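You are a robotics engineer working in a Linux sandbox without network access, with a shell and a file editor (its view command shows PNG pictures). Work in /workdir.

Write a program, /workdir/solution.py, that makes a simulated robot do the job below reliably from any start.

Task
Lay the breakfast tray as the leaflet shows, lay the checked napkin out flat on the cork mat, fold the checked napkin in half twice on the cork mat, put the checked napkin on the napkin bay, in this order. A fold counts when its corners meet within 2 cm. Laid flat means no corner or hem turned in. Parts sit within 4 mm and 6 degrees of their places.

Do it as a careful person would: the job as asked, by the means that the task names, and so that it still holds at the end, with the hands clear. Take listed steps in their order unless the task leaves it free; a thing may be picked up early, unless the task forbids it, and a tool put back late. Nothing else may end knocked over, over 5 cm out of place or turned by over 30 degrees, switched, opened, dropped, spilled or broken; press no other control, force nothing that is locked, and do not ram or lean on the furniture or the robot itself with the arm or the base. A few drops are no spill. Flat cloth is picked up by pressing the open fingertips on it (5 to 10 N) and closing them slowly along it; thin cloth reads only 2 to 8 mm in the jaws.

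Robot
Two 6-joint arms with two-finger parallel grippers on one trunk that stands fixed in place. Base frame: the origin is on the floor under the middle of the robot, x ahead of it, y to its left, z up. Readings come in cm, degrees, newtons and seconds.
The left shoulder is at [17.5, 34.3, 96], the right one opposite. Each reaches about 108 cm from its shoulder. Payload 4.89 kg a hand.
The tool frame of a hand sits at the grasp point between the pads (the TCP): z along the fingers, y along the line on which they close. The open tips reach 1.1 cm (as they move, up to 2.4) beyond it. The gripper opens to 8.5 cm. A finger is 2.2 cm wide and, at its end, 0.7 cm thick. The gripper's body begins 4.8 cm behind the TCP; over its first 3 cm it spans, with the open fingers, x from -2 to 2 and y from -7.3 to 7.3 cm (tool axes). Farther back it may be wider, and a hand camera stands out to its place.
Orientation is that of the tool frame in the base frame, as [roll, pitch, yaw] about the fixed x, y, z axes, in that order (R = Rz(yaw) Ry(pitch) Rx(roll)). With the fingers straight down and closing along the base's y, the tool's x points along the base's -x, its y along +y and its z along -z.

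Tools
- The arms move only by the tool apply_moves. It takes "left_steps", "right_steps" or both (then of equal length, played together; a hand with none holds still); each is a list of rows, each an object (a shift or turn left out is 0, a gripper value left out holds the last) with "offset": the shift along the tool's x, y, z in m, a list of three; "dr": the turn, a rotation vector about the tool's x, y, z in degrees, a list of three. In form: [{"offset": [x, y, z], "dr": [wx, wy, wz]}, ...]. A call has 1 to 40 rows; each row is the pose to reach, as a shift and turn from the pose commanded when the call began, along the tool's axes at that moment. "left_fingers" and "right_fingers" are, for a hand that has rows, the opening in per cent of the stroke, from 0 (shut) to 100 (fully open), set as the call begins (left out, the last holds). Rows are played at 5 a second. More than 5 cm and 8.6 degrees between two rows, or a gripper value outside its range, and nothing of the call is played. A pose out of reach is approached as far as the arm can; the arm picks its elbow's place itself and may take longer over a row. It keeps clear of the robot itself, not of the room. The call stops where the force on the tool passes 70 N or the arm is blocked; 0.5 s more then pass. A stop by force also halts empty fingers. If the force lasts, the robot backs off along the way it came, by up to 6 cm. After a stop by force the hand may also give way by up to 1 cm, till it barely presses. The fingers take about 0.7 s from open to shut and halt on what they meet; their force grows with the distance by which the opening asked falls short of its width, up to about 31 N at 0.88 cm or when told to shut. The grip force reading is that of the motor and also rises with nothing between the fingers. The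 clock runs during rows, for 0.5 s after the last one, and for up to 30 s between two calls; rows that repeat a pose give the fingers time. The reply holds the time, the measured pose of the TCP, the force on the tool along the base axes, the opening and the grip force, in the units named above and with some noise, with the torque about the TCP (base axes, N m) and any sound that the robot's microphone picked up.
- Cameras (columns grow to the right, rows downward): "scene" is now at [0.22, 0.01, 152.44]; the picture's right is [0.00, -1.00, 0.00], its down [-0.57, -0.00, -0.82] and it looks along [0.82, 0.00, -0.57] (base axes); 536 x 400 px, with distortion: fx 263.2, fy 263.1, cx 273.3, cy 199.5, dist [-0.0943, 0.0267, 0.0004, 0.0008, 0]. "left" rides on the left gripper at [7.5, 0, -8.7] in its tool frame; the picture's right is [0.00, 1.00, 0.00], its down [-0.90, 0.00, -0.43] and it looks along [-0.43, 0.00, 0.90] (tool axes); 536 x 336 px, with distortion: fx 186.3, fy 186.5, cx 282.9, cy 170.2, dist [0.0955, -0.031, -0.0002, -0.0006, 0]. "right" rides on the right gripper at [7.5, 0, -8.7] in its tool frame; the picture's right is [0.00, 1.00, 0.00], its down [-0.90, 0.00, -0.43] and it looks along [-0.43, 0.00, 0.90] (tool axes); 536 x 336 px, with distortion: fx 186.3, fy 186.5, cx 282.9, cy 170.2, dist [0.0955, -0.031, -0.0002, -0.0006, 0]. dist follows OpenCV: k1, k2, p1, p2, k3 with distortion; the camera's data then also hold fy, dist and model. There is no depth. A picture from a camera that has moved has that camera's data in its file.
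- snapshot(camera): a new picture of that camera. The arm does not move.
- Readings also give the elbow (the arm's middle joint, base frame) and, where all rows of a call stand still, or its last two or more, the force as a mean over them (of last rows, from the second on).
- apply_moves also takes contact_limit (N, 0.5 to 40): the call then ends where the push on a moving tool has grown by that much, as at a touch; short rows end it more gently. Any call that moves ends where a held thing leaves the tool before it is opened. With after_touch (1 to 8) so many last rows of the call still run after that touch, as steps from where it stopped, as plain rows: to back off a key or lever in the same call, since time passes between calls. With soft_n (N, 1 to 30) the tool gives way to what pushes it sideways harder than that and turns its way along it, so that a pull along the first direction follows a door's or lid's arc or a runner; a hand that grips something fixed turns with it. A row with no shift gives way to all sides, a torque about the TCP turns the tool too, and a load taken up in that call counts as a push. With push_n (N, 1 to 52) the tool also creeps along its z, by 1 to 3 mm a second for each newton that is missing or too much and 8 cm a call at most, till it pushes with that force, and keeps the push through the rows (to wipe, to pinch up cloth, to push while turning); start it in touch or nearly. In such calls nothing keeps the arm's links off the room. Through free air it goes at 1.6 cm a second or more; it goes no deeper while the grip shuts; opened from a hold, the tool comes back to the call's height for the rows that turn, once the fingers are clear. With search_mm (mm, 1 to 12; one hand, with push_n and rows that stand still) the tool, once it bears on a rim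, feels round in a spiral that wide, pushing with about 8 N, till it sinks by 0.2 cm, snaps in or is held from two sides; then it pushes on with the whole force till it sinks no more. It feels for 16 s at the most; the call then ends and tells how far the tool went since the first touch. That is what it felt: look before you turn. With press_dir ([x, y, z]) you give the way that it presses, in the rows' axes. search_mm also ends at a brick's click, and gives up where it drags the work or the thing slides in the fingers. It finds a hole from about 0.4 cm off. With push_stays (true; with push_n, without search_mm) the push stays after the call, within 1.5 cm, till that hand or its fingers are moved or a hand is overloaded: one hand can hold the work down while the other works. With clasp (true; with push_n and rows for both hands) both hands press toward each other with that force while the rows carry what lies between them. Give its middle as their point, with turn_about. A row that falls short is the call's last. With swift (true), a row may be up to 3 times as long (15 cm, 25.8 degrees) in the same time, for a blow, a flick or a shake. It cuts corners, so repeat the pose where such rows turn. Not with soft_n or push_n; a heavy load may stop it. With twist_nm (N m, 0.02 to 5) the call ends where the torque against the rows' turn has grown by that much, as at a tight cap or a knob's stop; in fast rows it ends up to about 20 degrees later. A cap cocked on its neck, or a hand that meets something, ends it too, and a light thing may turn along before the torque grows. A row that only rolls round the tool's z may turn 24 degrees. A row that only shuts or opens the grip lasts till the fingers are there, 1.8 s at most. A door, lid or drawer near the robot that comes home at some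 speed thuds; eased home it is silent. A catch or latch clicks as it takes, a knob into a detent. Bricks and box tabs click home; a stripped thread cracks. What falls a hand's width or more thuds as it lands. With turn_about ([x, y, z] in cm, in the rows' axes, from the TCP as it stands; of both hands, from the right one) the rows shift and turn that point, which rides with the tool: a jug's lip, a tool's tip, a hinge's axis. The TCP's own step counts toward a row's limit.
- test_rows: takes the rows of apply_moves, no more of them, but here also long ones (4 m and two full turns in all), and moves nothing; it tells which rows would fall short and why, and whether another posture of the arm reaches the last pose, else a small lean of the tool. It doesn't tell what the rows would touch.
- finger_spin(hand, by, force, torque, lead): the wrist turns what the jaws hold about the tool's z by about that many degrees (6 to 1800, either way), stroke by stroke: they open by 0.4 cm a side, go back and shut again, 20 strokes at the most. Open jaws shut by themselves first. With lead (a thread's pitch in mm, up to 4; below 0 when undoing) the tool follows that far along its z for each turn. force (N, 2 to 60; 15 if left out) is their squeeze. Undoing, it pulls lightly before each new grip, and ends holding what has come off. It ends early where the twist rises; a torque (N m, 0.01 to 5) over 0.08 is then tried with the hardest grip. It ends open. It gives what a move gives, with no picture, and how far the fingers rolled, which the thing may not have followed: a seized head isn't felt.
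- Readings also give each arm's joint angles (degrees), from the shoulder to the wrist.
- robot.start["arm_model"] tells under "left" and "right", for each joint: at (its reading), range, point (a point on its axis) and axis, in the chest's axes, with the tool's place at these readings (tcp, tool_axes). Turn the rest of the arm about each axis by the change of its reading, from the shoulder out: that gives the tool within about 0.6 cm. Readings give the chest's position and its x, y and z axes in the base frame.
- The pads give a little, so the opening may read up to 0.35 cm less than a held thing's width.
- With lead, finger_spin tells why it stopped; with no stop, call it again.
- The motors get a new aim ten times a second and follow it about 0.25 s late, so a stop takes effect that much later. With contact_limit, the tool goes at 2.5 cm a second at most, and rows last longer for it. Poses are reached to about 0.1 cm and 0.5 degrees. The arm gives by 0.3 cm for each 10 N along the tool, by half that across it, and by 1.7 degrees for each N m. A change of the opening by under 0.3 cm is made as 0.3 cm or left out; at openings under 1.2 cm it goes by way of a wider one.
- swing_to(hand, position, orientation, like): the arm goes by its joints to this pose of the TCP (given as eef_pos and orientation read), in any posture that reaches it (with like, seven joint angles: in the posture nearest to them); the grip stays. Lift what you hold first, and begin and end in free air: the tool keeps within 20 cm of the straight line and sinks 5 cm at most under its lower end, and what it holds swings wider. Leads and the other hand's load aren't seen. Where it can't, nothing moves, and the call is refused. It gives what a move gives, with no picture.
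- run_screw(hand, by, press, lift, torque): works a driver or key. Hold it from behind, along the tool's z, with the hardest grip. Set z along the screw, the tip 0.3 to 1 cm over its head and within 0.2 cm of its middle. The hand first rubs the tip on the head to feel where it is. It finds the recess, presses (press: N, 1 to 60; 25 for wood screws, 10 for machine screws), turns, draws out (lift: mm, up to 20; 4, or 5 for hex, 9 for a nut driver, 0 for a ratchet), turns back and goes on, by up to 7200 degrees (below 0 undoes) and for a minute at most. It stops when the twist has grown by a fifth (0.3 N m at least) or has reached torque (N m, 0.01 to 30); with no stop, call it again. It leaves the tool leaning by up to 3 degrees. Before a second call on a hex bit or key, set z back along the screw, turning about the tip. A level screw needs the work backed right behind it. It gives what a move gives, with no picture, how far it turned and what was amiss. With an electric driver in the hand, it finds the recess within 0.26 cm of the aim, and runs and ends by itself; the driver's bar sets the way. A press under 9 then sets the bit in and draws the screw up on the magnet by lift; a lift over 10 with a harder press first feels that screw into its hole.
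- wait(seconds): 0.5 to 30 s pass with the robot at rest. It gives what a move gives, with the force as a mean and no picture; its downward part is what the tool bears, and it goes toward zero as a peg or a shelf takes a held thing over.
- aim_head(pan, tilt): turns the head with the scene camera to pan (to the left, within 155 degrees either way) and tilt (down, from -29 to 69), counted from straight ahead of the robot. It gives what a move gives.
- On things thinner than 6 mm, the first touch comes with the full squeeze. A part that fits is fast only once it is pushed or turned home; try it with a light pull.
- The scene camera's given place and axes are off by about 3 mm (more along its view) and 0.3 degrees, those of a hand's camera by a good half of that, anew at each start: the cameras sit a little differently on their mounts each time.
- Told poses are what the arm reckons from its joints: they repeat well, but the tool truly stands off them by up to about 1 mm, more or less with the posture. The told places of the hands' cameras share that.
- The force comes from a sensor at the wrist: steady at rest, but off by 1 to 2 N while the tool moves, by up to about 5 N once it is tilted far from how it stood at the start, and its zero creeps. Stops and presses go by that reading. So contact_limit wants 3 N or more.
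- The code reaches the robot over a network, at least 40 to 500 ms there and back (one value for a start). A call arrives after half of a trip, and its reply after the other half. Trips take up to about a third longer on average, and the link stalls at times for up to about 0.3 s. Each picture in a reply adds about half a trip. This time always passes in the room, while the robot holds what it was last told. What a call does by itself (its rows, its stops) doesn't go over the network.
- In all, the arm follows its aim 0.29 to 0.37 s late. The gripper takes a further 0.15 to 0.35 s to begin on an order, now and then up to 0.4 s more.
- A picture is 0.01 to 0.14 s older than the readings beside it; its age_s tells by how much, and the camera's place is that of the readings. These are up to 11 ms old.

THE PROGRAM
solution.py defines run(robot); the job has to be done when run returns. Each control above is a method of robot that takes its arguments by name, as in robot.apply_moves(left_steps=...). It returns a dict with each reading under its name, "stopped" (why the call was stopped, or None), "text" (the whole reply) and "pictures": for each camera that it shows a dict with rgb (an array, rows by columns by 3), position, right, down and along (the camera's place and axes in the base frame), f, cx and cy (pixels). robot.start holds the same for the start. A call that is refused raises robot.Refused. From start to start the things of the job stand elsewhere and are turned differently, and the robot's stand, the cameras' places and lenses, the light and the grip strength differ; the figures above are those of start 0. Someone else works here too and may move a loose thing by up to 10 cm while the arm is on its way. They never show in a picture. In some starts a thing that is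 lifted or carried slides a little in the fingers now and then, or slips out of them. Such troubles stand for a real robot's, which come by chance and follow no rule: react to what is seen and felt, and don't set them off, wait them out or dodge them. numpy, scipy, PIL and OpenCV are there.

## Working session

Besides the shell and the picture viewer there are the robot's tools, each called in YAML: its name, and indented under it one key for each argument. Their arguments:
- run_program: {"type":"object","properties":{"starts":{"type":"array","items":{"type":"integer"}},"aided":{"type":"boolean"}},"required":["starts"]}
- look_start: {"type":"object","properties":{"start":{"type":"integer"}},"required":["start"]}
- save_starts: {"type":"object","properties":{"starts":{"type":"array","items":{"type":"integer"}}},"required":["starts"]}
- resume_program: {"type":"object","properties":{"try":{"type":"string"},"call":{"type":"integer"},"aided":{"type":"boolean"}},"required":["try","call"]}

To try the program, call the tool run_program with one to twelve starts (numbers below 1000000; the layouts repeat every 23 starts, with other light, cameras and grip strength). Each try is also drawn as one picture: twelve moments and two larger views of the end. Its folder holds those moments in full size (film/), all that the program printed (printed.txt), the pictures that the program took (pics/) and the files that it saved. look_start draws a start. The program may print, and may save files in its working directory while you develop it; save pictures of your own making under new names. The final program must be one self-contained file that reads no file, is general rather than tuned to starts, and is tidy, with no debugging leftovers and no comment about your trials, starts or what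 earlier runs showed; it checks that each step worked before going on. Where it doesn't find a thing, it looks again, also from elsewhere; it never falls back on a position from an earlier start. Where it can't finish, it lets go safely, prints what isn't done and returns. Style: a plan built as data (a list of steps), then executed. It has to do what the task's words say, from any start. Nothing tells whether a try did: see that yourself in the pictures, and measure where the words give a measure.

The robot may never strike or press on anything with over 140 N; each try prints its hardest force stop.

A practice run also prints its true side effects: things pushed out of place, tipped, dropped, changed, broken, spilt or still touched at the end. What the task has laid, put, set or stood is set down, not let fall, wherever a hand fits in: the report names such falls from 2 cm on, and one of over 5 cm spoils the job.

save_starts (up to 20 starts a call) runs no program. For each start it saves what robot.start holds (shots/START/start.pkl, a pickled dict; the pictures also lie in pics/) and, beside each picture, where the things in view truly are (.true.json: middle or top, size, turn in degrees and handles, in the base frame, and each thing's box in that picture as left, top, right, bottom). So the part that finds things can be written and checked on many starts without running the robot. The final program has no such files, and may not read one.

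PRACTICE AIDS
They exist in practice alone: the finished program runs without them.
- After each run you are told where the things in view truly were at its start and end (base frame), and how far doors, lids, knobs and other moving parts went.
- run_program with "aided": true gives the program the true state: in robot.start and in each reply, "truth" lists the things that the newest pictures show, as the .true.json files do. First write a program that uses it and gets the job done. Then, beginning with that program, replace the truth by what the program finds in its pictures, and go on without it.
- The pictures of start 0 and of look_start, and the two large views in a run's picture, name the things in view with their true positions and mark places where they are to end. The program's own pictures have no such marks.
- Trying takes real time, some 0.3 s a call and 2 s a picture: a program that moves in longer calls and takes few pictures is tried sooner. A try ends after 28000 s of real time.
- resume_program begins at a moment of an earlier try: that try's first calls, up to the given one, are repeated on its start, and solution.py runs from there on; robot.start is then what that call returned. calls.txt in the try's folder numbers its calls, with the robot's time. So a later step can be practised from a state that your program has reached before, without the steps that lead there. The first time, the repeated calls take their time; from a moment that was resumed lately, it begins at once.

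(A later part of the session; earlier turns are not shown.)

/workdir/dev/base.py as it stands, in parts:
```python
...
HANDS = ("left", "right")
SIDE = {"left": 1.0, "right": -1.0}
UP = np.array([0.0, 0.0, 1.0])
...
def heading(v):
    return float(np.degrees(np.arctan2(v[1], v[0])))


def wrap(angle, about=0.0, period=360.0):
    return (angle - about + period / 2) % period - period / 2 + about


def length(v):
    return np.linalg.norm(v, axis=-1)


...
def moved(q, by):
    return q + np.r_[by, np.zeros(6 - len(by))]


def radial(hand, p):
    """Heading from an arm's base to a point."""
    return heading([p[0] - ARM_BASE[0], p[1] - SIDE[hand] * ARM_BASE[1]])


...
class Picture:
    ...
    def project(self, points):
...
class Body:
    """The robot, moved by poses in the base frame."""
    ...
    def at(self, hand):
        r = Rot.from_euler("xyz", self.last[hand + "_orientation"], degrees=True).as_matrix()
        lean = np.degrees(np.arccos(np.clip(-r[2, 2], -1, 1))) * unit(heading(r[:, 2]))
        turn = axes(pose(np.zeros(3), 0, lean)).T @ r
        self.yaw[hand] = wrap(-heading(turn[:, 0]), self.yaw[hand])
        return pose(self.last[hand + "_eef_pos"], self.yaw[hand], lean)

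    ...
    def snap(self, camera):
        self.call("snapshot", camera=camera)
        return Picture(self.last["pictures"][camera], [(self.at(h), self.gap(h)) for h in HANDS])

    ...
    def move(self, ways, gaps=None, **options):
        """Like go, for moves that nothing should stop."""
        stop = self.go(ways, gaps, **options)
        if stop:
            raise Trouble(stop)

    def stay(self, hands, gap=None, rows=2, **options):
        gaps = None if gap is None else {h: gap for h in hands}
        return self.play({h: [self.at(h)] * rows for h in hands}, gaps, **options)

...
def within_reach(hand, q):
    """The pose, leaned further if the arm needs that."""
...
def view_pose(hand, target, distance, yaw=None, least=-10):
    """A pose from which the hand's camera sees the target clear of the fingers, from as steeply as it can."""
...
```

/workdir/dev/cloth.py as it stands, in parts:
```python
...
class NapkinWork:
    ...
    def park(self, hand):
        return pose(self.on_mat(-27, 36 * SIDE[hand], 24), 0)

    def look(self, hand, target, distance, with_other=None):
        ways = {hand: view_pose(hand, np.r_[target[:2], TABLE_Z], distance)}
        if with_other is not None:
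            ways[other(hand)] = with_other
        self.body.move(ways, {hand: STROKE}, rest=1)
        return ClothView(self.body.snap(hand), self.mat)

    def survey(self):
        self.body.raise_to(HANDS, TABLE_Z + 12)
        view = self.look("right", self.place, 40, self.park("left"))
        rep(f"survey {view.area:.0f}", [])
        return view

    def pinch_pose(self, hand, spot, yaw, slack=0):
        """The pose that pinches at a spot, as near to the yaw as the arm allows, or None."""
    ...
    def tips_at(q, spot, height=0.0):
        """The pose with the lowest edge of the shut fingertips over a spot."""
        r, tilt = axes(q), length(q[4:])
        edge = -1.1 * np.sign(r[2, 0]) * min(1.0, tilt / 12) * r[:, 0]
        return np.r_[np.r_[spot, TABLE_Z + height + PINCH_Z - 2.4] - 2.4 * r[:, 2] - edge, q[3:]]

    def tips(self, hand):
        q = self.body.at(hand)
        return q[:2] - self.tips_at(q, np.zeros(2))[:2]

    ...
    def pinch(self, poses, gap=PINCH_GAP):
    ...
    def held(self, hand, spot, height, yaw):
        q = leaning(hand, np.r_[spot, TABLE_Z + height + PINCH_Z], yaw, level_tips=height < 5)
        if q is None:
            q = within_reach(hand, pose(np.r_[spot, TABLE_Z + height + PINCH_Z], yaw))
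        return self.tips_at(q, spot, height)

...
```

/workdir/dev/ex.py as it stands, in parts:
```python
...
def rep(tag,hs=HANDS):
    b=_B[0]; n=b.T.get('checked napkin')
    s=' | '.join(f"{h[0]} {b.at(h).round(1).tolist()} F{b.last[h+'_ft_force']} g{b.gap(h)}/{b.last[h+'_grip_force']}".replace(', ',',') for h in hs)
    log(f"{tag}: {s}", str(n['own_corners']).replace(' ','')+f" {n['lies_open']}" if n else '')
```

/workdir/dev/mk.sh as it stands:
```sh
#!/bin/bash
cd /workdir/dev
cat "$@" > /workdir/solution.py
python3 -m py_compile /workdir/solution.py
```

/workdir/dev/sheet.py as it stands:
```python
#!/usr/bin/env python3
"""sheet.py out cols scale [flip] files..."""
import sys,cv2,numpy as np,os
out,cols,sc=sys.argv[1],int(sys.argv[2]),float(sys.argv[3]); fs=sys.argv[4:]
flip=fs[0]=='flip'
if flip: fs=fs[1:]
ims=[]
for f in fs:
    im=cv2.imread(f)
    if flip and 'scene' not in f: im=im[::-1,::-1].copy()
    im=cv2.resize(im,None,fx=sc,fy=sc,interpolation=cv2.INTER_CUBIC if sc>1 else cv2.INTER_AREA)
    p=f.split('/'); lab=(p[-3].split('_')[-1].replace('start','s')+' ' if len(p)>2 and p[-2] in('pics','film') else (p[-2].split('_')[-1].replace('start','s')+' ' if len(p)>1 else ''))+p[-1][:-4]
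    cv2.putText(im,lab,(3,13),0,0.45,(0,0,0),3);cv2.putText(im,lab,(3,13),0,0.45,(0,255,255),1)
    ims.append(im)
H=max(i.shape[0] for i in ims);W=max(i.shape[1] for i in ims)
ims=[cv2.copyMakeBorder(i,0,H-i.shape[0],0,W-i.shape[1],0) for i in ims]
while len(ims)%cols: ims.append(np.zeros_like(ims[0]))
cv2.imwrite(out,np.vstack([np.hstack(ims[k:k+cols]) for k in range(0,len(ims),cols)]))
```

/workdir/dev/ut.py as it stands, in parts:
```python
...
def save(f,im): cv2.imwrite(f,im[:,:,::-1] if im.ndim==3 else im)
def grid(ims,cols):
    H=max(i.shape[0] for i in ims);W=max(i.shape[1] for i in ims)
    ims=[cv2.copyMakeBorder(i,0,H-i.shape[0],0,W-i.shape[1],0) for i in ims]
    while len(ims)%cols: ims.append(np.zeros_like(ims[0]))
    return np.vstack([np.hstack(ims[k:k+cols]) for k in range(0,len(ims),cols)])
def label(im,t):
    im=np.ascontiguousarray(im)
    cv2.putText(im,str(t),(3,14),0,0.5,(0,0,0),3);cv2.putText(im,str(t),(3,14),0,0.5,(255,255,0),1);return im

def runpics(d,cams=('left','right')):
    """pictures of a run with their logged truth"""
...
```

View /workdir/tmp/z.png

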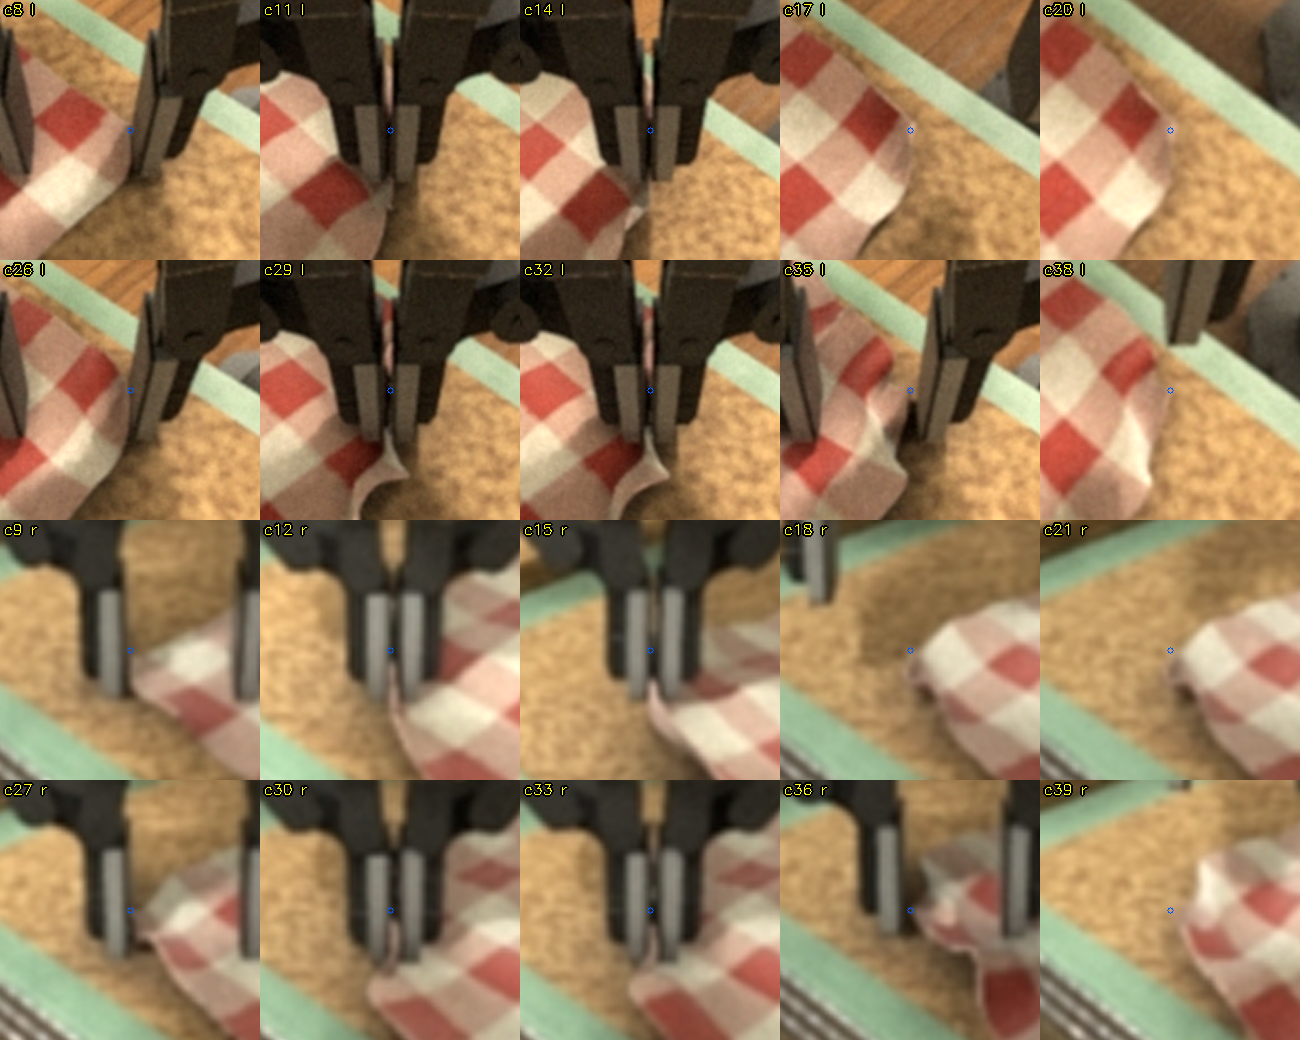

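```bash
cd /workdir
cat > dev/e7.py <<'E'

def run(robot):
    b = Body(robot)
    b.snap('scene')
    M=np.array([85,-17.])
    w=NapkinWork(b,M)
    def corners():
        b.snap('scene')
        return np.array(b.T['checked napkin']['own_corners'])
    def arc(h,p0,p1,yaw0,yaw1,top,end,ss):
        return [w.held(h,p0+(p1-p0)*(1-np.cos(np.pi*s))/2*0.5+(p1-p0)*s*0.5,top*np.sin(np.pi*s)+end*s,yaw0+(yaw1-yaw0)*s) for s in ss]
    try:
        w.survey()
        C=np.array(b.T['checked napkin']['own_corners'])[:,:2]
        near={'left':3,'right':2}; far={'left':0,'right':1}
        across=(C[3]-C[2])/length(C[3]-C[2]); ahead=np.array([across[1],-across[0]])
        IN=5
        p0={h:C[near[h]]-SIDE[h]*IN*across+1.3*ahead for h in HANDS}
        yaw={h:heading(-SIDE[h]*across) for h in HANDS}
        qs={h:w.pinch_pose(h,p0[h],yaw[h]) for h in HANDS}
        b.move({h:moved(q,12*UP) for h,q in qs.items()})
        w.pinch(qs)
        b.snap('left'); b.snap('right'); rep('held')
        C=corners()[:,:2]
        p1={h:C[far[h]]-SIDE[h]*IN*across-1.3*ahead for h in HANDS}
        b.move({h:arc(h,p0[h],p1[h],yaw[h],yaw[h],10,1.5,[.15,.3,.45,.6,.75,.85]) for h in HANDS},step=3)
        b.snap('left'); b.snap('right'); C=corners()[:,:2]; rep('almost')
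        p1={h:C[far[h]]-SIDE[h]*IN*across-1.3*ahead for h in HANDS}
        b.move({h:arc(h,p0[h],p1[h],yaw[h],yaw[h],10,1.5,[.93,1]) for h in HANDS},step=2,rest=1)
        b.snap('left'); b.snap('right'); rep('there')
        b.stay(HANDS,4,rows=5); b.snap('left'); b.snap('right'); rep('open')
        b.move({h:within_reach(h,moved(b.at(h),8*UP)) for h in HANDS})
        w.survey()
        C=corners()[:,:2]
        # second fold, left to right
        h='left'
        e0=(C[0]+C[3])/2-7.2*ahead; e1=(C[1]+C[2])/2-7.2*ahead
        d=(e1-e0)/length(e1-e0); y=heading(d)+90
        q=w.pinch_pose(h,e0+1.3*d,y)
        b.move({h:moved(q,12*UP),'right':view_pose('right',np.r_[e1,74],30,least=30)})
        w.pinch({h:q}); b.snap('left'); b.snap('right'); rep('held')
        b.move({'right':w.park('right')})
        C=corners()[:,:2]; e1=(C[1]+C[2])/2-7.2*ahead
        b.move({h:arc(h,e0+1.3*d,e1-1.3*d,y,y,10,2,[.15,.3,.45,.6,.75,.85])},step=3)
        b.snap('left'); C=corners()[:,:2]; rep('almost',[h]); e1=(C[1]+C[2])/2-7.2*ahead
        b.move({h:arc(h,e0+1.3*d,e1-1.3*d,y,y,10,2,[.93,1])},step=2,rest=1)
        b.snap('left'); rep('there',[h])
        b.stay([h],4,rows=5); b.snap('left'); rep('open',[h])
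        b.move({h:within_reach(h,moved(b.at(h),8*UP))})
        w.survey()
        w.look('right',C.mean(0)+[0,-7],22)
    except Exception: print(traceback.format_exc()[-600:])
E
cd dev; ./mk.sh base.py vis.py ex.py cloth.py e7.py
```

```text
(no output)
```

resume_program:
  try: "009_start7"
  call: 135
  aided: true

```text
start 7: the program ran to its end; ended at 334 s after 34 calls; force stops 0; side effects: bt napkin is still touched; picture: runs/011_start7/film.png
truly, at the start (base frame, cm): juice glass middle [100.3, 40.7, 78.2], turned -10.0 degrees; salt shaker middle [94.3, 35.2, 77.6], turned -10.0 degrees; marmalade pot middle [90.0, 42.7, 76.6], turned -10.0 degrees; egg cup middle [80.0, 44.8, 76.3], turned -10.0 degrees; marmalade pot lid middle [83.6, 37.9, 75.8], turned -10.0 degrees; boiled egg middle [72.3, 40.0, 77.5], turned -10.0 degrees; checked napkin middle [92.3, -18.9, 76.2], its own corners [[86.8, -18.8, 74.1], [96.8, -26.9, 74.4], [91.0, -24.7, 77.2], [86.3, -8.1, 74.1]], 18% lying open; cork mat top [85.0, -17.0, 74.0], turned -90.0 degrees; napkin bay top [76.6, 17.5, 74.6], turned -90.0 degrees
truly, at the end (base frame, cm): juice glass middle [100.3, 40.7, 78.2], turned -10.0 degrees; marmalade pot middle [90.0, 42.7, 76.6], turned -10.0 degrees; checked napkin middle [88.5, -17.6, 74.4], its own corners [[94.8, -2.1, 74.6], [93.7, -32.5, 74.3], [93.2, -32.9, 75.6], [91.9, -3.7, 76.4]], 44% lying open; cork mat top [85.0, -17.0, 74.0], turned -90.0 degrees; breakfast tray middle [85.0, 17.5, 74.9], turned -90.0 degrees; crank tray middle [99.0, -17.5, 50.6], turned -90.0 degrees; breakfast leaflet middle [123.5, 4.5, 87.3], turned -70.0 degrees; address label middle [93.5, -0.5, 34.5], turned -90.0 degrees
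^^^^^^^^^^^
  File "solution.py", line 618, in arc
    return [w.held(h,p0+(p1-p0)*(1-np.cos(np.pi*s))/2*0.5+(p1-p0)*s*0.5,top*np.sin(np.pi*s)+end*s,yaw0+(yaw1-yaw0)*s) for s in ss]
            ~~~~~~^^^^^^^^^^^^^^^^^^^^^^^^^^^^^^^^^^^^^^^^^^^^^^^^^^^^^^^^^^^^^^^^^^^^^^^^^^^^^^^^^^^^^^^^^^^^^^^^^^^
  File "solution.py", line 520, in held
    q = within_reach(hand, pose(np.r_[spot, TABLE_Z + height + PINCH_Z], yaw))
  File "solution.py", line 214, in within_reach
    raise Trouble(f"the {hand} arm does not reach {q[:3].round()}")
<run_path>.Trouble: the left arm does not reach [ 86. -29.  83.]
```

```bash
cd /workdir; cut -c1-290 runs/011_start7/log.txt; python3 dev/sheet.py tmp/z.png 4 0.7 flip $(ls runs/011_start7/pics/*.png | grep -v scene | grep -v /000_)
```

```text
[286.7 c3] survey 979:  [[96.1,-5.0,75.5],[95.6,-34.1,74.4],[65.3,-35.0,74.3],[66.3,-4.0,75.3]] 0.99
[294.2 c6] pushed: l [67.6,-9.0,76.4,-91.8,0.2,-0.2] F[-1.0,1.1,8.5] g3.47/1.3 | r [66.8,-30.0,76.4,88.1,0.4,-0.0] F[-0.1,-0.1,7.4] g3.44/1.0 [[96.1,-5.0,75.5],[95.6,-34.1,74.4],[65.3,-35.0,74.4],[66.3,-4.0,75.3]] 0.99
[297.6 c8] pinched: l [67.5,-9.0,77.6,-91.8,0.2,-0.2] F[0.1,0.9,0.0] g0.16/35.9 | r [66.8,-30.0,77.6,88.1,-0.0,-0.1] F[0.4,0.2,0.2] g0.2/35.7 [[94.3,-4.0,75.5],[94.4,-33.3,74.4],[65.2,-34.3,75.4],[66.4,-4.2,75.1]] 0.91
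[297.6 c10] held: l [67.5,-9.0,77.6,-91.8,0.2,-0.2] F[0.1,0.9,0.0] g0.16/35.9 | r [66.8,-30.0,77.6,88.1,-0.0,-0.1] F[0.4,0.2,0.2] g0.2/35.7 [[94.3,-4.0,75.5],[94.4,-33.3,74.4],[65.2,-34.3,75.4],[66.4,-4.2,75.1]] 0.91
[302.4 c15] almost: l [89.5,-9.6,82.6,-91.8,16.9,-10.3] F[0.8,-0.5,-0.7] g0.16/36.0 | r [90.5,-28.5,82.6,88.1,-0.0,-0.1] F[0.5,0.1,0.3] g0.2/35.8 [[94.4,-4.0,75.5],[94.2,-33.3,74.4],[88.8,-32.8,80.4],[88.1,-6.0,79.1]] 0.46
[305.0 c18] there: l [91.9,-9.5,78.2,-92.0,22.4,-13.1] F[1.0,-0.3,-0.2] g0.16/35.5 | r [93.0,-28.3,78.1,88.1,-0.0,-0.1] F[0.1,0.2,0.6] g0.2/35.7 [[94.8,-3.9,75.4],[94.2,-33.3,74.3],[92.2,-33.0,75.8],[91.3,-5.6,75.4]] 0.45
[308.0 c21] open: l [92.0,-9.5,78.2,-92.0,22.4,-13.1] F[1.0,-0.7,-0.5] g3.96/0.0 | r [93.0,-28.3,78.1,88.1,-0.1,-0.1] F[0.2,0.0,0.4] g3.96/0.0 [[95.0,-3.8,75.2],[94.1,-33.4,74.3],[94.8,-33.4,76.8],[91.9,-5.2,75.6]] 0.46
[313.3 c24] survey 442:  [[95.0,-3.8,75.2],[94.1,-33.4,74.3],[94.8,-33.4,76.8],[91.9,-5.2,75.6]] 0.46
[322.1 c28] pushed: l [86.8,-5.6,76.5,2.2,8.2,0.1] F[-1.5,0.6,9.2] g3.4/1.0 [[95.0,-3.9,75.3],[94.1,-33.4,74.3],[94.8,-33.4,76.8],[91.9,-5.3,75.6]] 0.46
[330.5 c30] pinched: l [86.8,-5.6,77.6,2.2,8.2,0.3] F[0.7,-0.1,-0.6] g0.16/35.7 [[94.8,-2.1,74.6],[93.7,-32.5,74.3],[93.2,-32.9,75.6],[91.9,-3.7,76.4]] 0.44
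[330.5 c32] held: l [86.8,-5.6,77.6,2.2,8.2,0.3] F[0.7,-0.1,-0.6] g0.16/35.7 | r [79.0,-33.7,93.3,4.4,29.8,2.6] F[-0.8,1.2,0.1] g8.48/0.0 [[94.8,-2.1,74.6],[93.7,-32.5,74.3],[93.2,-32.9,75.6],[91.9,-3.7,76.4]] 0.44
```

View /workdir/tmp/z.png

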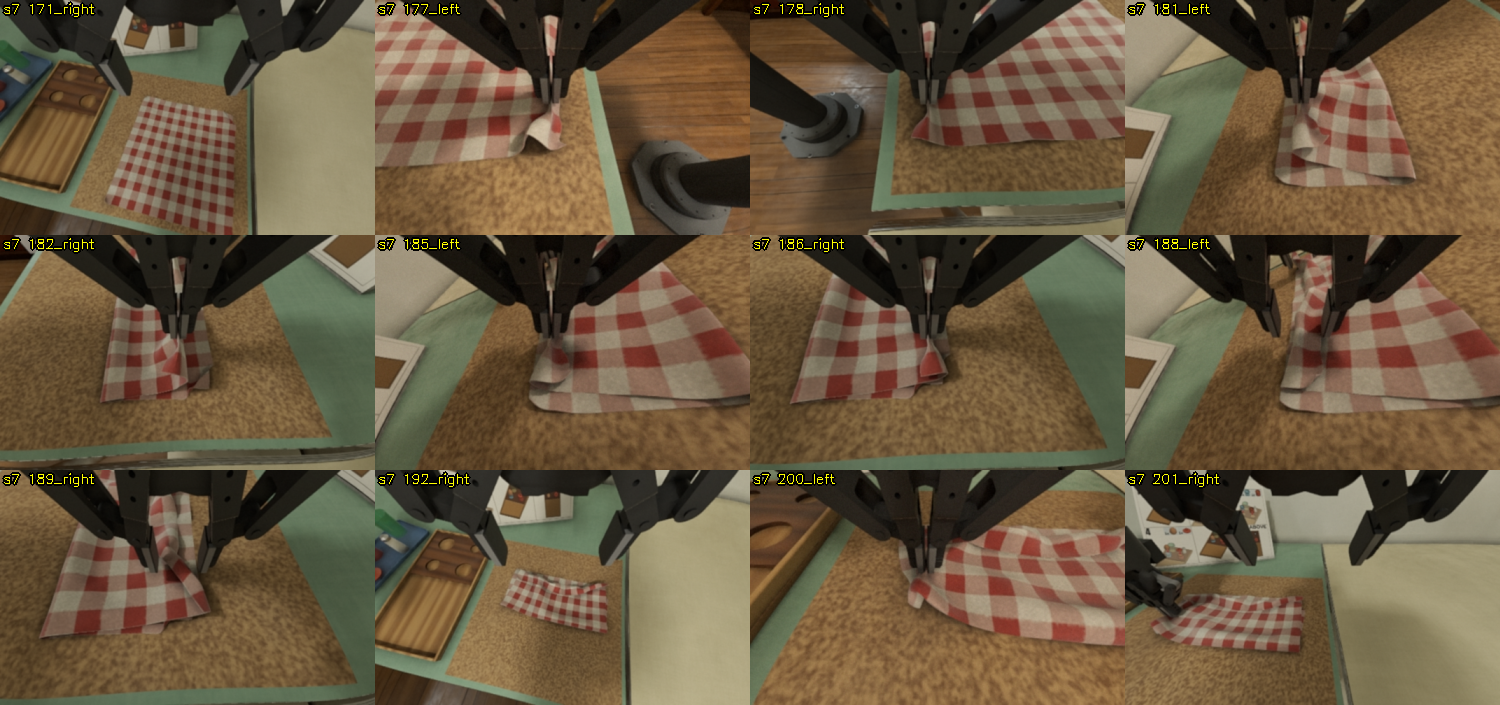

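```bash
cd /workdir; cat > dev/e8.py <<'E'

def run(robot):
    b = Body(robot)
    b.snap('scene')
    M=np.array([85,-17.])
    w=NapkinWork(b,M)
    def corners():
        return np.array(b.T['checked napkin']['own_corners'])
    def shot(h,tag): b.snap(h); rep(tag,[h])
    try:
        w.survey()
        mid=corners().mean(0)[:2]
        def at(h,k,inset):
            tip=corners()[k,:2]; inw=(mid-tip)/length(mid-tip)
            return w.pinch_pose(h,tip+inset*inw,wrap(heading(inw)+90,radial(h,tip),180)),inw
        h='left'
        q,inw=at(h,3,0.4)
        b.move({h:[moved(q,8*UP),moved(q,3*UP)]},{h:0},rest=2); shot(h,'before')
        b.move({h:moved(q,0.4*UP)},step=1); b.stay([h],rows=6,push_n=7); shot(h,'stamped')
        b.move({h:moved(q,4*UP)}); shot(h,'after stamp')
        q,inw=at(h,3,2.0)
        b.move({h:[moved(q,4*UP),moved(q,0.4*UP)]},step=2); b.stay([h],rows=4,push_n=5); shot(h,'pressed')
        b.stay([h],4.5,rows=6,push_n=5); shot(h,'spread')
        b.move({h:moved(q,4*UP)}); shot(h,'after spread')
        b.stay([h],rows=25); shot(h,'later')
        b.move({h:moved(q,12*UP)}); b.move({h:w.park(h)})
        h='right'
        for k,gap,inset in [(2,2.0,0.6),(1,2.4,0.8)]:
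            q,inw=at(h,k,inset)
            b.move({h:[moved(q,8*UP),moved(q,0.4*UP)]},{h:gap},rest=1); b.stay([h],rows=4,push_n=7); shot(h,'pushed')
            b.stay([h],0,rows=5,push_n=7); shot(h,'shut')
            b.move({h:moved(q,np.r_[2*inw,4])}); shot(h,'up')
            b.move({h:moved(q,1.5*UP)}); b.stay([h],4,rows=5); shot(h,'open')
            b.move({h:moved(q,5*UP)}); shot(h,'clear')
            b.stay([h],rows=15); shot(h,'later')
    except Exception: print(traceback.format_exc()[-300:])
E
cd dev; ./mk.sh base.py vis.py ex.py cloth.py e8.py; grep -o '\[\[.*' ../runs/009_start7/log.txt | grep -v np.float | tail -22
```

```text
[[55.8,-32.6,79.4],[55.8,-28.6,106.2],[56.9,-15.8,103.8],[51.9,-7.8,75.5]] 0.12
[[56.1,-32.9,79.3],[55.9,-29.1,106.2],[55.8,-15.6,104.5],[54.4,-7.8,75.4]] 0.12
[[65.1,-30.2,74.1],[93.9,-28.7,74.8],[93.5,-16.1,75.9],[65.4,-8.4,75.0]] 0.75
[[65.1,-30.2,74.1],[93.8,-28.7,75.0],[94.0,-16.3,74.6],[65.4,-8.4,75.0]] 0.77
[[65.1,-30.2,74.1],[94.3,-29.3,75.0],[94.1,-16.4,74.5],[65.4,-8.4,75.0]] 0.78
[[65.1,-30.2,74.1],[94.3,-29.3,75.0],[94.2,-16.4,74.5],[65.4,-8.4,75.0]] 0.78
[[66.2,-29.9,74.1],[95.5,-28.3,75.0],[95.8,-15.1,74.5],[66.0,-8.3,75.0]] 0.77
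[[60.5,-29.6,71.0],[80.5,-18.5,74.1],[93.1,-29.3,74.1],[66.8,-22.2,75.3]] 0.41
[[60.4,-29.6,71.1],[80.5,-18.5,74.1],[93.1,-29.3,74.1],[66.8,-22.3,75.3]] 0.41
[[60.8,-28.4,70.7],[80.6,-18.0,74.1],[93.4,-29.7,74.1],[66.7,-21.5,75.3]] 0.4
[[55.5,-2.5,88.2],[53.2,-32.0,85.8],[57.4,-34.4,101.0],[52.7,-5.0,99.8]] 0.12
[[56.8,-2.2,88.4],[54.9,-31.9,85.7],[57.2,-34.5,101.1],[53.0,-4.9,99.7]] 0.1
[[77.2,-1.1,74.1],[74.2,-31.6,75.5],[90.6,-35.3,74.1],[88.0,-5.3,75.2]] 0.64
[[77.3,-1.0,74.1],[74.2,-31.4,75.5],[89.0,-35.2,74.1],[88.0,-5.2,75.2]] 0.64
[[77.3,-1.0,74.1],[74.2,-31.4,75.5],[88.8,-35.7,74.3],[88.1,-5.2,75.3]] 0.67
[[77.3,-1.0,74.1],[74.2,-31.4,75.5],[88.8,-35.7,74.3],[88.1,-5.2,75.3]] 0.67
[[77.3,-0.9,74.1],[74.2,-31.4,75.5],[88.8,-35.7,74.3],[88.1,-5.2,75.3]] 0.67
[[77.8,-2.3,75.1],[74.7,-30.4,76.8],[88.0,-35.7,74.4],[86.9,-5.1,75.3]] 0.66
[[56.1,-7.1,106.1],[56.4,-30.5,107.9],[50.8,-36.3,79.8],[50.8,-5.4,78.6]] 0.23
[[56.1,-5.1,106.2],[56.4,-32.4,107.9],[55.5,-36.3,79.5],[55.4,-5.5,78.4]] 0.15
[[94.7,-6.2,75.3],[94.3,-32.1,76.2],[65.3,-35.0,74.3],[66.3,-4.0,75.3]] 0.97
[[95.0,-5.7,76.1],[95.0,-33.5,75.9],[65.3,-35.0,74.3],[66.3,-4.0,75.3]] 0.99
```

resume_program:
  try: "009_start7"
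  call: 135
  aided: true

```text
start 7: the program ran to its end; ended at 349 s after 49 calls; force stops 0; side effects: none; picture: runs/012_start7/film.png
truly, at the start (base frame, cm): juice glass middle [100.3, 40.7, 78.2], turned -10.0 degrees; salt shaker middle [94.3, 35.2, 77.6], turned -10.0 degrees; marmalade pot middle [90.0, 42.7, 76.6], turned -10.0 degrees; egg cup middle [80.0, 44.8, 76.3], turned -10.0 degrees; marmalade pot lid middle [83.6, 37.9, 75.8], turned -10.0 degrees; boiled egg middle [72.3, 40.0, 77.5], turned -10.0 degrees; checked napkin middle [92.3, -18.9, 76.2], its own corners [[86.8, -18.8, 74.1], [96.8, -26.9, 74.4], [91.0, -24.7, 77.2], [86.3, -8.1, 74.1]], 18% lying open; cork mat top [85.0, -17.0, 74.0], turned -90.0 degrees; napkin bay top [76.6, 17.5, 74.6], turned -90.0 degrees
truly, at the end (base frame, cm): juice glass middle [100.3, 40.7, 78.2], turned -10.0 degrees; marmalade pot middle [90.0, 42.7, 76.6], turned -10.0 degrees; egg cup middle [80.0, 44.8, 76.3], turned -10.0 degrees; marmalade pot lid middle [83.6, 37.9, 75.8], turned -10.0 degrees; boiled egg middle [72.3, 40.0, 77.5], turned -10.0 degrees; checked napkin middle [80.8, -20.7, 74.1], its own corners [[96.0, -6.1, 75.4], [95.0, -35.1, 74.4], [65.4, -36.0, 74.2], [65.7, -5.1, 74.9]], 98% lying open; cork mat top [85.0, -17.0, 74.0], turned -90.0 degrees; napkin bay top [76.6, 17.5, 74.6], turned -90.0 degrees; breakfast tray middle [85.0, 17.5, 74.9], turned -90.0 degrees; crockery tray middle [86.6, 40.6, 75.0], turned -100.0 degrees
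```

```bash
cd /workdir; cut -c1-290 runs/012_start7/log.txt; cat > dev/zoom.py <<'E'
"""zoom.py out cols half rundir [lo hi]: crops of hand pictures round the napkin corner nearest to the TCP"""
from ut import *
out,cols,half=sys.argv[1],int(sys.argv[2]),float(sys.argv[3]); ims=[]
for d in sys.argv[4:]:
  d,*rng=d.split(':'); lo,hi=(int(x) for x in rng) if rng else (0,9999)
  for p in runpics('/workdir/runs/'+d):
    if not lo<=p.t['n']<=hi or p.pos[2]>101 or 'checked napkin' not in p.T: continue
    C=np.array(p.T['checked napkin']['own_corners']); c=C[np.argmin(length(C-p.t['q'][p.t['cam']][:3]))]
    u=p.project(c[None])[0]; r=half*186/((c-p.pos)@p.R[2]); s=110/r
    A=np.array([[s,0,110-s*u[0]],[0,s,110-s*u[1]]])
    im=cv2.warpAffine(p.rgb,A,(220,220),flags=cv2.INTER_CUBIC); im=np.clip(im*1.5,0,255).astype(np.uint8)
    for k,x in enumerate(p.project(C)): cv2.circle(im,tuple(int(v) for v in A@np.r_[x,1]),3,[(255,255,255),(0,255,0),(255,0,0),(0,90,255)][k],1)
    im=np.ascontiguousarray(im[::-1,::-1])
    ims.append(label(im,f"s{p.start} c{p.t['n']} {p.t['cam'][0]}"))
save(out,grid(ims,cols))
E
cd dev; python3 zoom.py ../tmp/z.png 7 4 012_start7
```

```text
[286.7 c3] survey 979:  [[96.1,-5.0,75.5],[95.6,-34.1,74.4],[65.3,-35.0,74.3],[66.3,-4.0,75.3]] 0.99
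[290.2 c5] before: l [66.6,-4.3,79.7,43.0,0.2,0.1] F[0.5,0.2,0.4] g0.0/29.0 [[96.1,-5.0,75.5],[95.6,-34.1,74.4],[65.3,-35.0,74.3],[66.3,-4.0,75.3]] 0.99
[293.8 c8] stamped: l [66.6,-4.3,76.5,43.0,-0.2,0.1] F[0.3,0.9,6.3] g0.0/28.6 [[96.1,-5.0,75.5],[95.6,-34.1,74.4],[65.3,-35.0,74.3],[66.0,-3.7,74.0]] 0.99
[295.1 c10] after stamp: l [66.5,-4.3,80.3,43.2,0.1,-0.2] F[0.2,0.2,0.0] g0.0/28.8 [[96.1,-5.0,75.5],[95.6,-34.1,74.4],[65.3,-35.0,74.3],[66.1,-3.8,74.9]] 0.99
[298.4 c13] pressed: l [67.5,-5.2,76.5,43.1,0.1,-0.2] F[0.4,0.5,0.9] g0.0/28.7 [[96.1,-5.0,75.5],[95.6,-34.1,74.4],[65.3,-35.0,74.3],[66.0,-3.8,74.8]] 0.99
[301.2 c15] spread: l [67.5,-5.3,76.2,43.1,0.1,0.1] F[-0.5,0.6,5.3] g4.55/0.4 [[96.1,-4.9,75.5],[95.4,-34.1,74.4],[65.2,-34.8,74.3],[65.7,-3.2,74.0]] 0.99
[302.4 c17] after spread: l [67.4,-5.2,80.4,43.1,0.1,0.1] F[0.7,0.2,-0.1] g4.55/0.1 [[96.1,-4.9,75.5],[95.4,-34.1,74.4],[65.2,-34.8,74.3],[65.9,-3.5,74.9]] 0.99
[308.5 c19] later: l [67.4,-5.2,80.5,43.1,0.1,0.1] F[0.7,0.0,-0.4] g4.55/0.0 [[96.1,-4.9,75.5],[95.4,-34.1,74.4],[65.2,-34.8,74.3],[65.9,-3.5,74.9]] 0.99
[316.8 c24] pushed: r [65.6,-34.4,76.5,-45.5,0.1,0.3] F[-1.0,1.4,9.1] g1.96/0.3 [[96.1,-4.9,75.5],[95.4,-34.1,74.4],[65.3,-34.9,74.1],[65.9,-3.5,74.9]] 0.99
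[319.4 c26] shut: r [65.6,-34.4,76.5,-45.5,-0.1,-0.2] F[0.9,0.8,7.0] g0.0/28.5 [[95.2,-5.5,75.5],[94.6,-34.8,74.4],[65.4,-34.6,74.0],[65.1,-4.4,74.9]] 0.98
[320.9 c28] up: r [67.0,-33.0,80.4,-45.9,-0.1,0.2] F[0.6,0.2,-0.4] g0.0/28.8 [[95.2,-5.5,75.5],[94.6,-34.8,74.4],[64.7,-35.2,74.3],[65.1,-4.4,74.9]] 0.98
[324.6 c31] open: r [65.6,-34.4,78.1,-45.5,-0.0,-0.3] F[0.3,0.1,0.5] g4.0/0.1 [[95.2,-5.5,75.5],[94.6,-34.8,74.4],[64.7,-35.2,74.3],[65.1,-4.4,74.9]] 0.98
[325.9 c33] clear: r [65.6,-34.4,81.6,-45.5,0.0,0.3] F[0.4,0.3,0.2] g4.0/0.1 [[95.2,-5.5,75.5],[94.6,-34.8,74.4],[64.7,-35.2,74.3],[65.1,-4.4,74.9]] 0.98
[329.9 c35] later: r [65.6,-34.4,81.6,-45.5,-0.1,0.2] F[0.5,0.4,-0.1] g4.0/0.1 [[95.2,-5.5,75.5],[94.6,-34.8,74.4],[64.7,-35.2,74.3],[65.1,-4.4,74.9]] 0.98
[335.6 c38] pushed: r [94.1,-34.4,76.5,41.6,0.1,0.1] F[-1.4,0.1,8.7] g2.39/0.8 [[95.2,-5.5,75.5],[94.4,-34.8,74.8],[64.7,-35.2,74.3],[65.1,-4.4,74.9]] 0.98
[338.2 c40] shut: r [94.2,-34.4,76.5,41.6,0.2,0.2] F[-0.3,1.1,7.1] g0.16/35.6 [[95.9,-6.1,75.4],[94.2,-34.3,74.7],[65.4,-36.0,74.2],[65.7,-5.1,74.9]] 0.98
[339.6 c42] up: r [92.7,-32.8,80.3,42.2,-0.2,-0.3] F[0.4,0.3,0.3] g0.16/35.3 [[96.0,-6.1,75.4],[92.8,-32.7,78.4],[65.4,-36.0,74.2],[65.7,-5.1,74.9]] 0.96
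[343.3 c45] open: r [94.0,-34.2,78.1,42.2,0.2,0.2] F[0.3,0.1,0.1] g3.96/0.0 [[96.0,-6.1,75.4],[95.0,-35.1,74.4],[65.4,-36.0,74.2],[65.7,-5.1,74.9]] 0.98
[344.5 c47] clear: r [94.1,-34.2,81.6,41.7,-0.2,0.2] F[0.4,-0.2,0.2] g3.96/0.1 [[96.0,-6.1,75.4],[95.0,-35.1,74.4],[65.4,-36.0,74.2],[65.7,-5.1,74.9]] 0.98
[348.6 c49] later: r [94.1,-34.2,81.6,41.7,-0.3,0.2] F[0.8,0.1,-0.1] g3.96/0.1 [[96.0,-6.1,75.4],[95.0,-35.1,74.4],[65.4,-36.0,74.2],[65.7,-5.1,74.9]] 0.98
```

View /workdir/tmp/z.png

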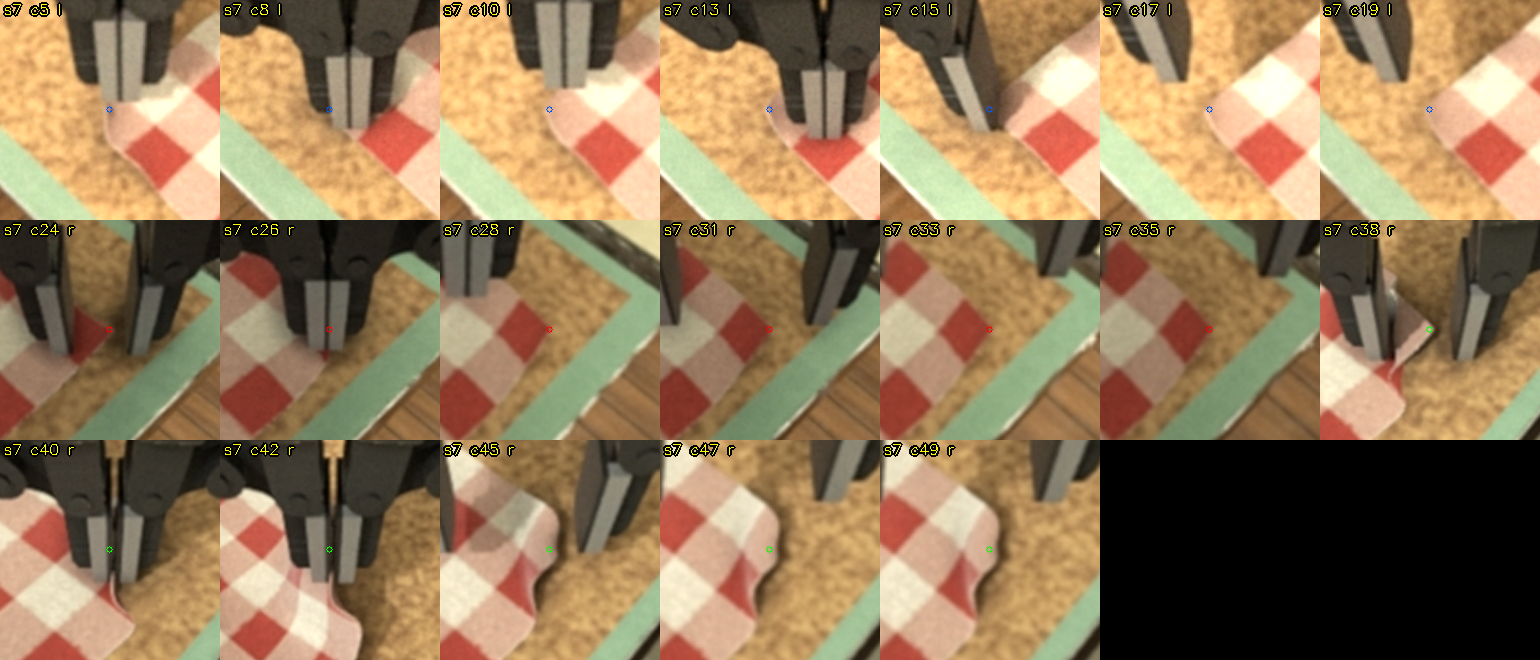

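```bash
cd /workdir; cat > dev/e9.py <<'E'

def run(robot):
    b = Body(robot)
    b.snap('scene')
    M=np.array([85,-17.])
    w=NapkinWork(b,M)
    def corners():
        b.snap('scene')
        return np.array(b.T['checked napkin']['own_corners'])
    def shots(tag,hs=HANDS):
        for h in hs: b.snap(h)
        rep(tag,hs)
    def arc(h,p0,p1,yaw0,yaw1,top,end,ss):
        return [w.held(h,p0+(p1-p0)*((1-np.cos(np.pi*s))/2*0.5+s*0.5),top*np.sin(np.pi*s)+end*s,yaw0+(yaw1-yaw0)*s) for s in ss]
    def diag(h,far,across):
        ahead=np.array([across[1],-across[0]])
        return (-SIDE[h]*across+(-1 if far else 1)*ahead)/2**.5
    def press_open(qs,gap=4.5):
        b.move({h:moved(q,0.3*UP) for h,q in qs.items()},step=1)
        b.stay(qs,rows=4,push_n=5); shots('down',list(qs))
        b.stay(qs,gap,rows=6,push_n=5); shots('spread',list(qs))
        b.move({h:within_reach(h,moved(q,4*UP)) for h,q in qs.items()}); shots('clear',list(qs))
    try:
        C=corners()[:,:2]
        near={'left':3,'right':2}; far={'left':0,'right':1}
        across=(C[3]-C[2])/length(C[3]-C[2]); ahead=np.array([across[1],-across[0]]); turn=heading(ahead)
        qs={h:w.pinch_pose(h,C[far[h]]+1.3*diag(h,1,across),turn-45*SIDE[h]) for h in HANDS}
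        b.move({h:within_reach(h,moved(q,8*UP)) for h,q in qs.items()})
        w.pinch(qs); shots('held')
        p0={h:w.tips(h) for h in HANDS}
        def ends(C): return {h:C[near[h]]+2.4*diag(h,0,across) for h in HANDS}
        p1=ends(corners()[:,:2])
        b.move({h:arc(h,p0[h],p1[h],turn-45*SIDE[h],turn-135*SIDE[h],10,1.0,[.15,.3,.45,.6,.75,.85]) for h in HANDS},step=3)
        shots('almost'); p1=ends(corners()[:,:2])
        b.move({h:arc(h,p0[h],p1[h],turn-45*SIDE[h],turn-135*SIDE[h],10,1.0,[.93,1]) for h in HANDS},step=2,rest=1)
        shots('there')
        press_open({h:w.tips_at(b.at(h),p1[h]) for h in HANDS})
        w.survey()
        C=corners()[:,:2]
        w.look('right',C.mean(0)+[7,0],24)
    except Exception: print(traceback.format_exc()[-300:])
E
cd dev; ./mk.sh base.py vis.py ex.py cloth.py e9.py
```

```text
(no output)
```

resume_program:
  try: "009_start7"
  call: 135
  aided: true

```text
start 7: the program ran to its end; ended at 321 s after 33 calls; force stops 0; side effects: none; picture: runs/013_start7/film.png
truly, at the start (base frame, cm): juice glass middle [100.3, 40.7, 78.2], turned -10.0 degrees; salt shaker middle [94.3, 35.2, 77.6], turned -10.0 degrees; marmalade pot middle [90.0, 42.7, 76.6], turned -10.0 degrees; egg cup middle [80.0, 44.8, 76.3], turned -10.0 degrees; marmalade pot lid middle [83.6, 37.9, 75.8], turned -10.0 degrees; boiled egg middle [72.3, 40.0, 77.5], turned -10.0 degrees; checked napkin middle [92.3, -18.9, 76.2], its own corners [[86.8, -18.8, 74.1], [96.8, -26.9, 74.4], [91.0, -24.7, 77.2], [86.3, -8.1, 74.1]], 18% lying open; cork mat top [85.0, -17.0, 74.0], turned -90.0 degrees; napkin bay top [76.6, 17.5, 74.6], turned -90.0 degrees
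truly, at the end (base frame, cm): juice glass middle [100.3, 40.7, 78.2], turned -10.0 degrees; marmalade pot middle [90.0, 42.7, 76.6], turned -10.0 degrees; egg cup middle [80.0, 44.8, 76.3], turned -10.0 degrees; marmalade pot lid middle [83.6, 37.9, 75.8], turned -10.0 degrees; boiled egg middle [72.3, 40.0, 77.5], turned -10.0 degrees; checked napkin middle [74.0, -20.3, 74.2], its own corners [[68.4, -5.5, 76.0], [67.9, -33.4, 74.9], [66.6, -35.8, 74.3], [66.9, -5.3, 75.2]], 50% lying open; cork mat top [85.0, -17.0, 74.0], turned -90.0 degrees; napkin bay top [76.6, 17.5, 74.6], turned -90.0 degrees; breakfast tray middle [85.0, 17.5, 74.9], turned -90.0 degrees; crockery tray middle [86.6, 40.6, 75.0], turned -100.0 degrees
```

```bash
cd /workdir; cut -c1-290 runs/013_start7/log.txt; python3 dev/sheet.py tmp/z.png 4 0.7 flip $(ls runs/013_start7/pics/*.png | grep -v scene | grep -v /000_| tail -12)
```

```text
[288.2 c5] pushed: l [95.6,-6.2,76.5,-47.0,20.4,-22.1] F[-0.1,1.0,4.5] g3.37/0.4 | r [94.7,-33.2,76.4,43.4,0.0,0.1] F[-0.9,-0.1,8.1] g3.4/0.8 [[96.6,-5.2,75.3],[95.6,-34.1,74.4],[65.3,-35.0,74.3],[66.3,-4.0,75.3]] 0.99
[295.9 c7] pinched: l [95.6,-6.3,77.4,-47.1,20.3,-22.0] F[0.8,-0.9,-1.3] g0.16/8.4 | r [94.8,-33.2,77.6,43.4,-0.1,0.2] F[0.5,1.1,0.2] g0.16/36.1 [[96.0,-6.7,76.4],[94.8,-33.2,75.6],[67.2,-35.9,74.3],[67.4,-5.1,75.3]] 0.96
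[295.9 c9] held: l [95.6,-6.3,77.4,-47.1,20.3,-22.0] F[0.8,-0.9,-1.3] g0.16/8.4 | r [94.8,-33.2,77.6,43.4,-0.1,0.2] F[0.5,1.1,0.2] g0.16/36.1 [[96.0,-6.7,76.4],[94.8,-33.2,75.6],[67.2,-35.9,74.3],[67.4,-5.1,75.3]] 0.96
[300.2 c13] almost: l [71.7,-6.9,82.0,-123.1,0.6,-0.2] F[0.5,-1.2,0.4] g0.16/7.9 | r [71.6,-34.0,82.1,119.5,-0.1,-0.3] F[0.4,1.5,0.3] g0.16/35.8 [[71.8,-6.8,81.0],[71.5,-33.9,80.1],[66.3,-36.1,74.3],[67.9,-5.2,75.3]] 0.5
[302.8 c17] there: l [69.6,-7.0,77.6,-136.9,-0.4,0.2] F[0.3,-3.8,1.1] g0.2/8.4 | r [68.0,-34.4,77.6,133.0,-0.1,0.2] F[1.0,4.0,0.4] g0.16/36.1 [[69.7,-7.0,76.6],[68.0,-34.3,75.6],[65.7,-36.6,74.4],[67.2,-5.7,75.3]] 0.49
[305.9 c21] down: l [69.6,-7.0,77.3,-136.9,-0.3,-0.1] F[-0.5,-3.1,5.2] g0.2/8.2 | r [68.0,-34.4,76.7,133.0,-0.1,0.3] F[0.5,4.7,1.1] g0.16/35.7 [[69.7,-7.0,76.3],[68.0,-34.4,74.7],[65.9,-36.8,74.1],[67.2,-6.0,75.4]] 0.49
[309.0 c24] spread: l [69.5,-6.9,76.3,-137.0,0.0,-0.0] F[0.0,1.2,5.4] g4.55/1.0 | r [68.1,-34.6,76.3,132.9,0.2,0.1] F[-0.1,0.1,4.2] g4.52/0.0 [[70.8,-7.4,77.0],[67.9,-33.4,74.9],[66.6,-35.8,74.4],[66.7,-5.0,74.0]] 0.5
[310.5 c27] clear: l [69.5,-7.0,80.4,-137.0,-0.5,0.4] F[0.1,0.3,0.2] g4.52/0.2 | r [68.1,-34.4,80.4,132.9,0.0,0.0] F[0.2,0.4,0.0] g4.52/0.1 [[68.4,-5.5,76.0],[67.9,-33.4,74.9],[66.6,-35.8,74.3],[66.9,-5.3,75.2]] 0.5
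[318.1 c30] survey 483:  [[68.4,-5.5,76.0],[67.9,-33.4,74.9],[66.6,-35.8,74.3],[66.9,-5.3,75.2]] 0.5
```

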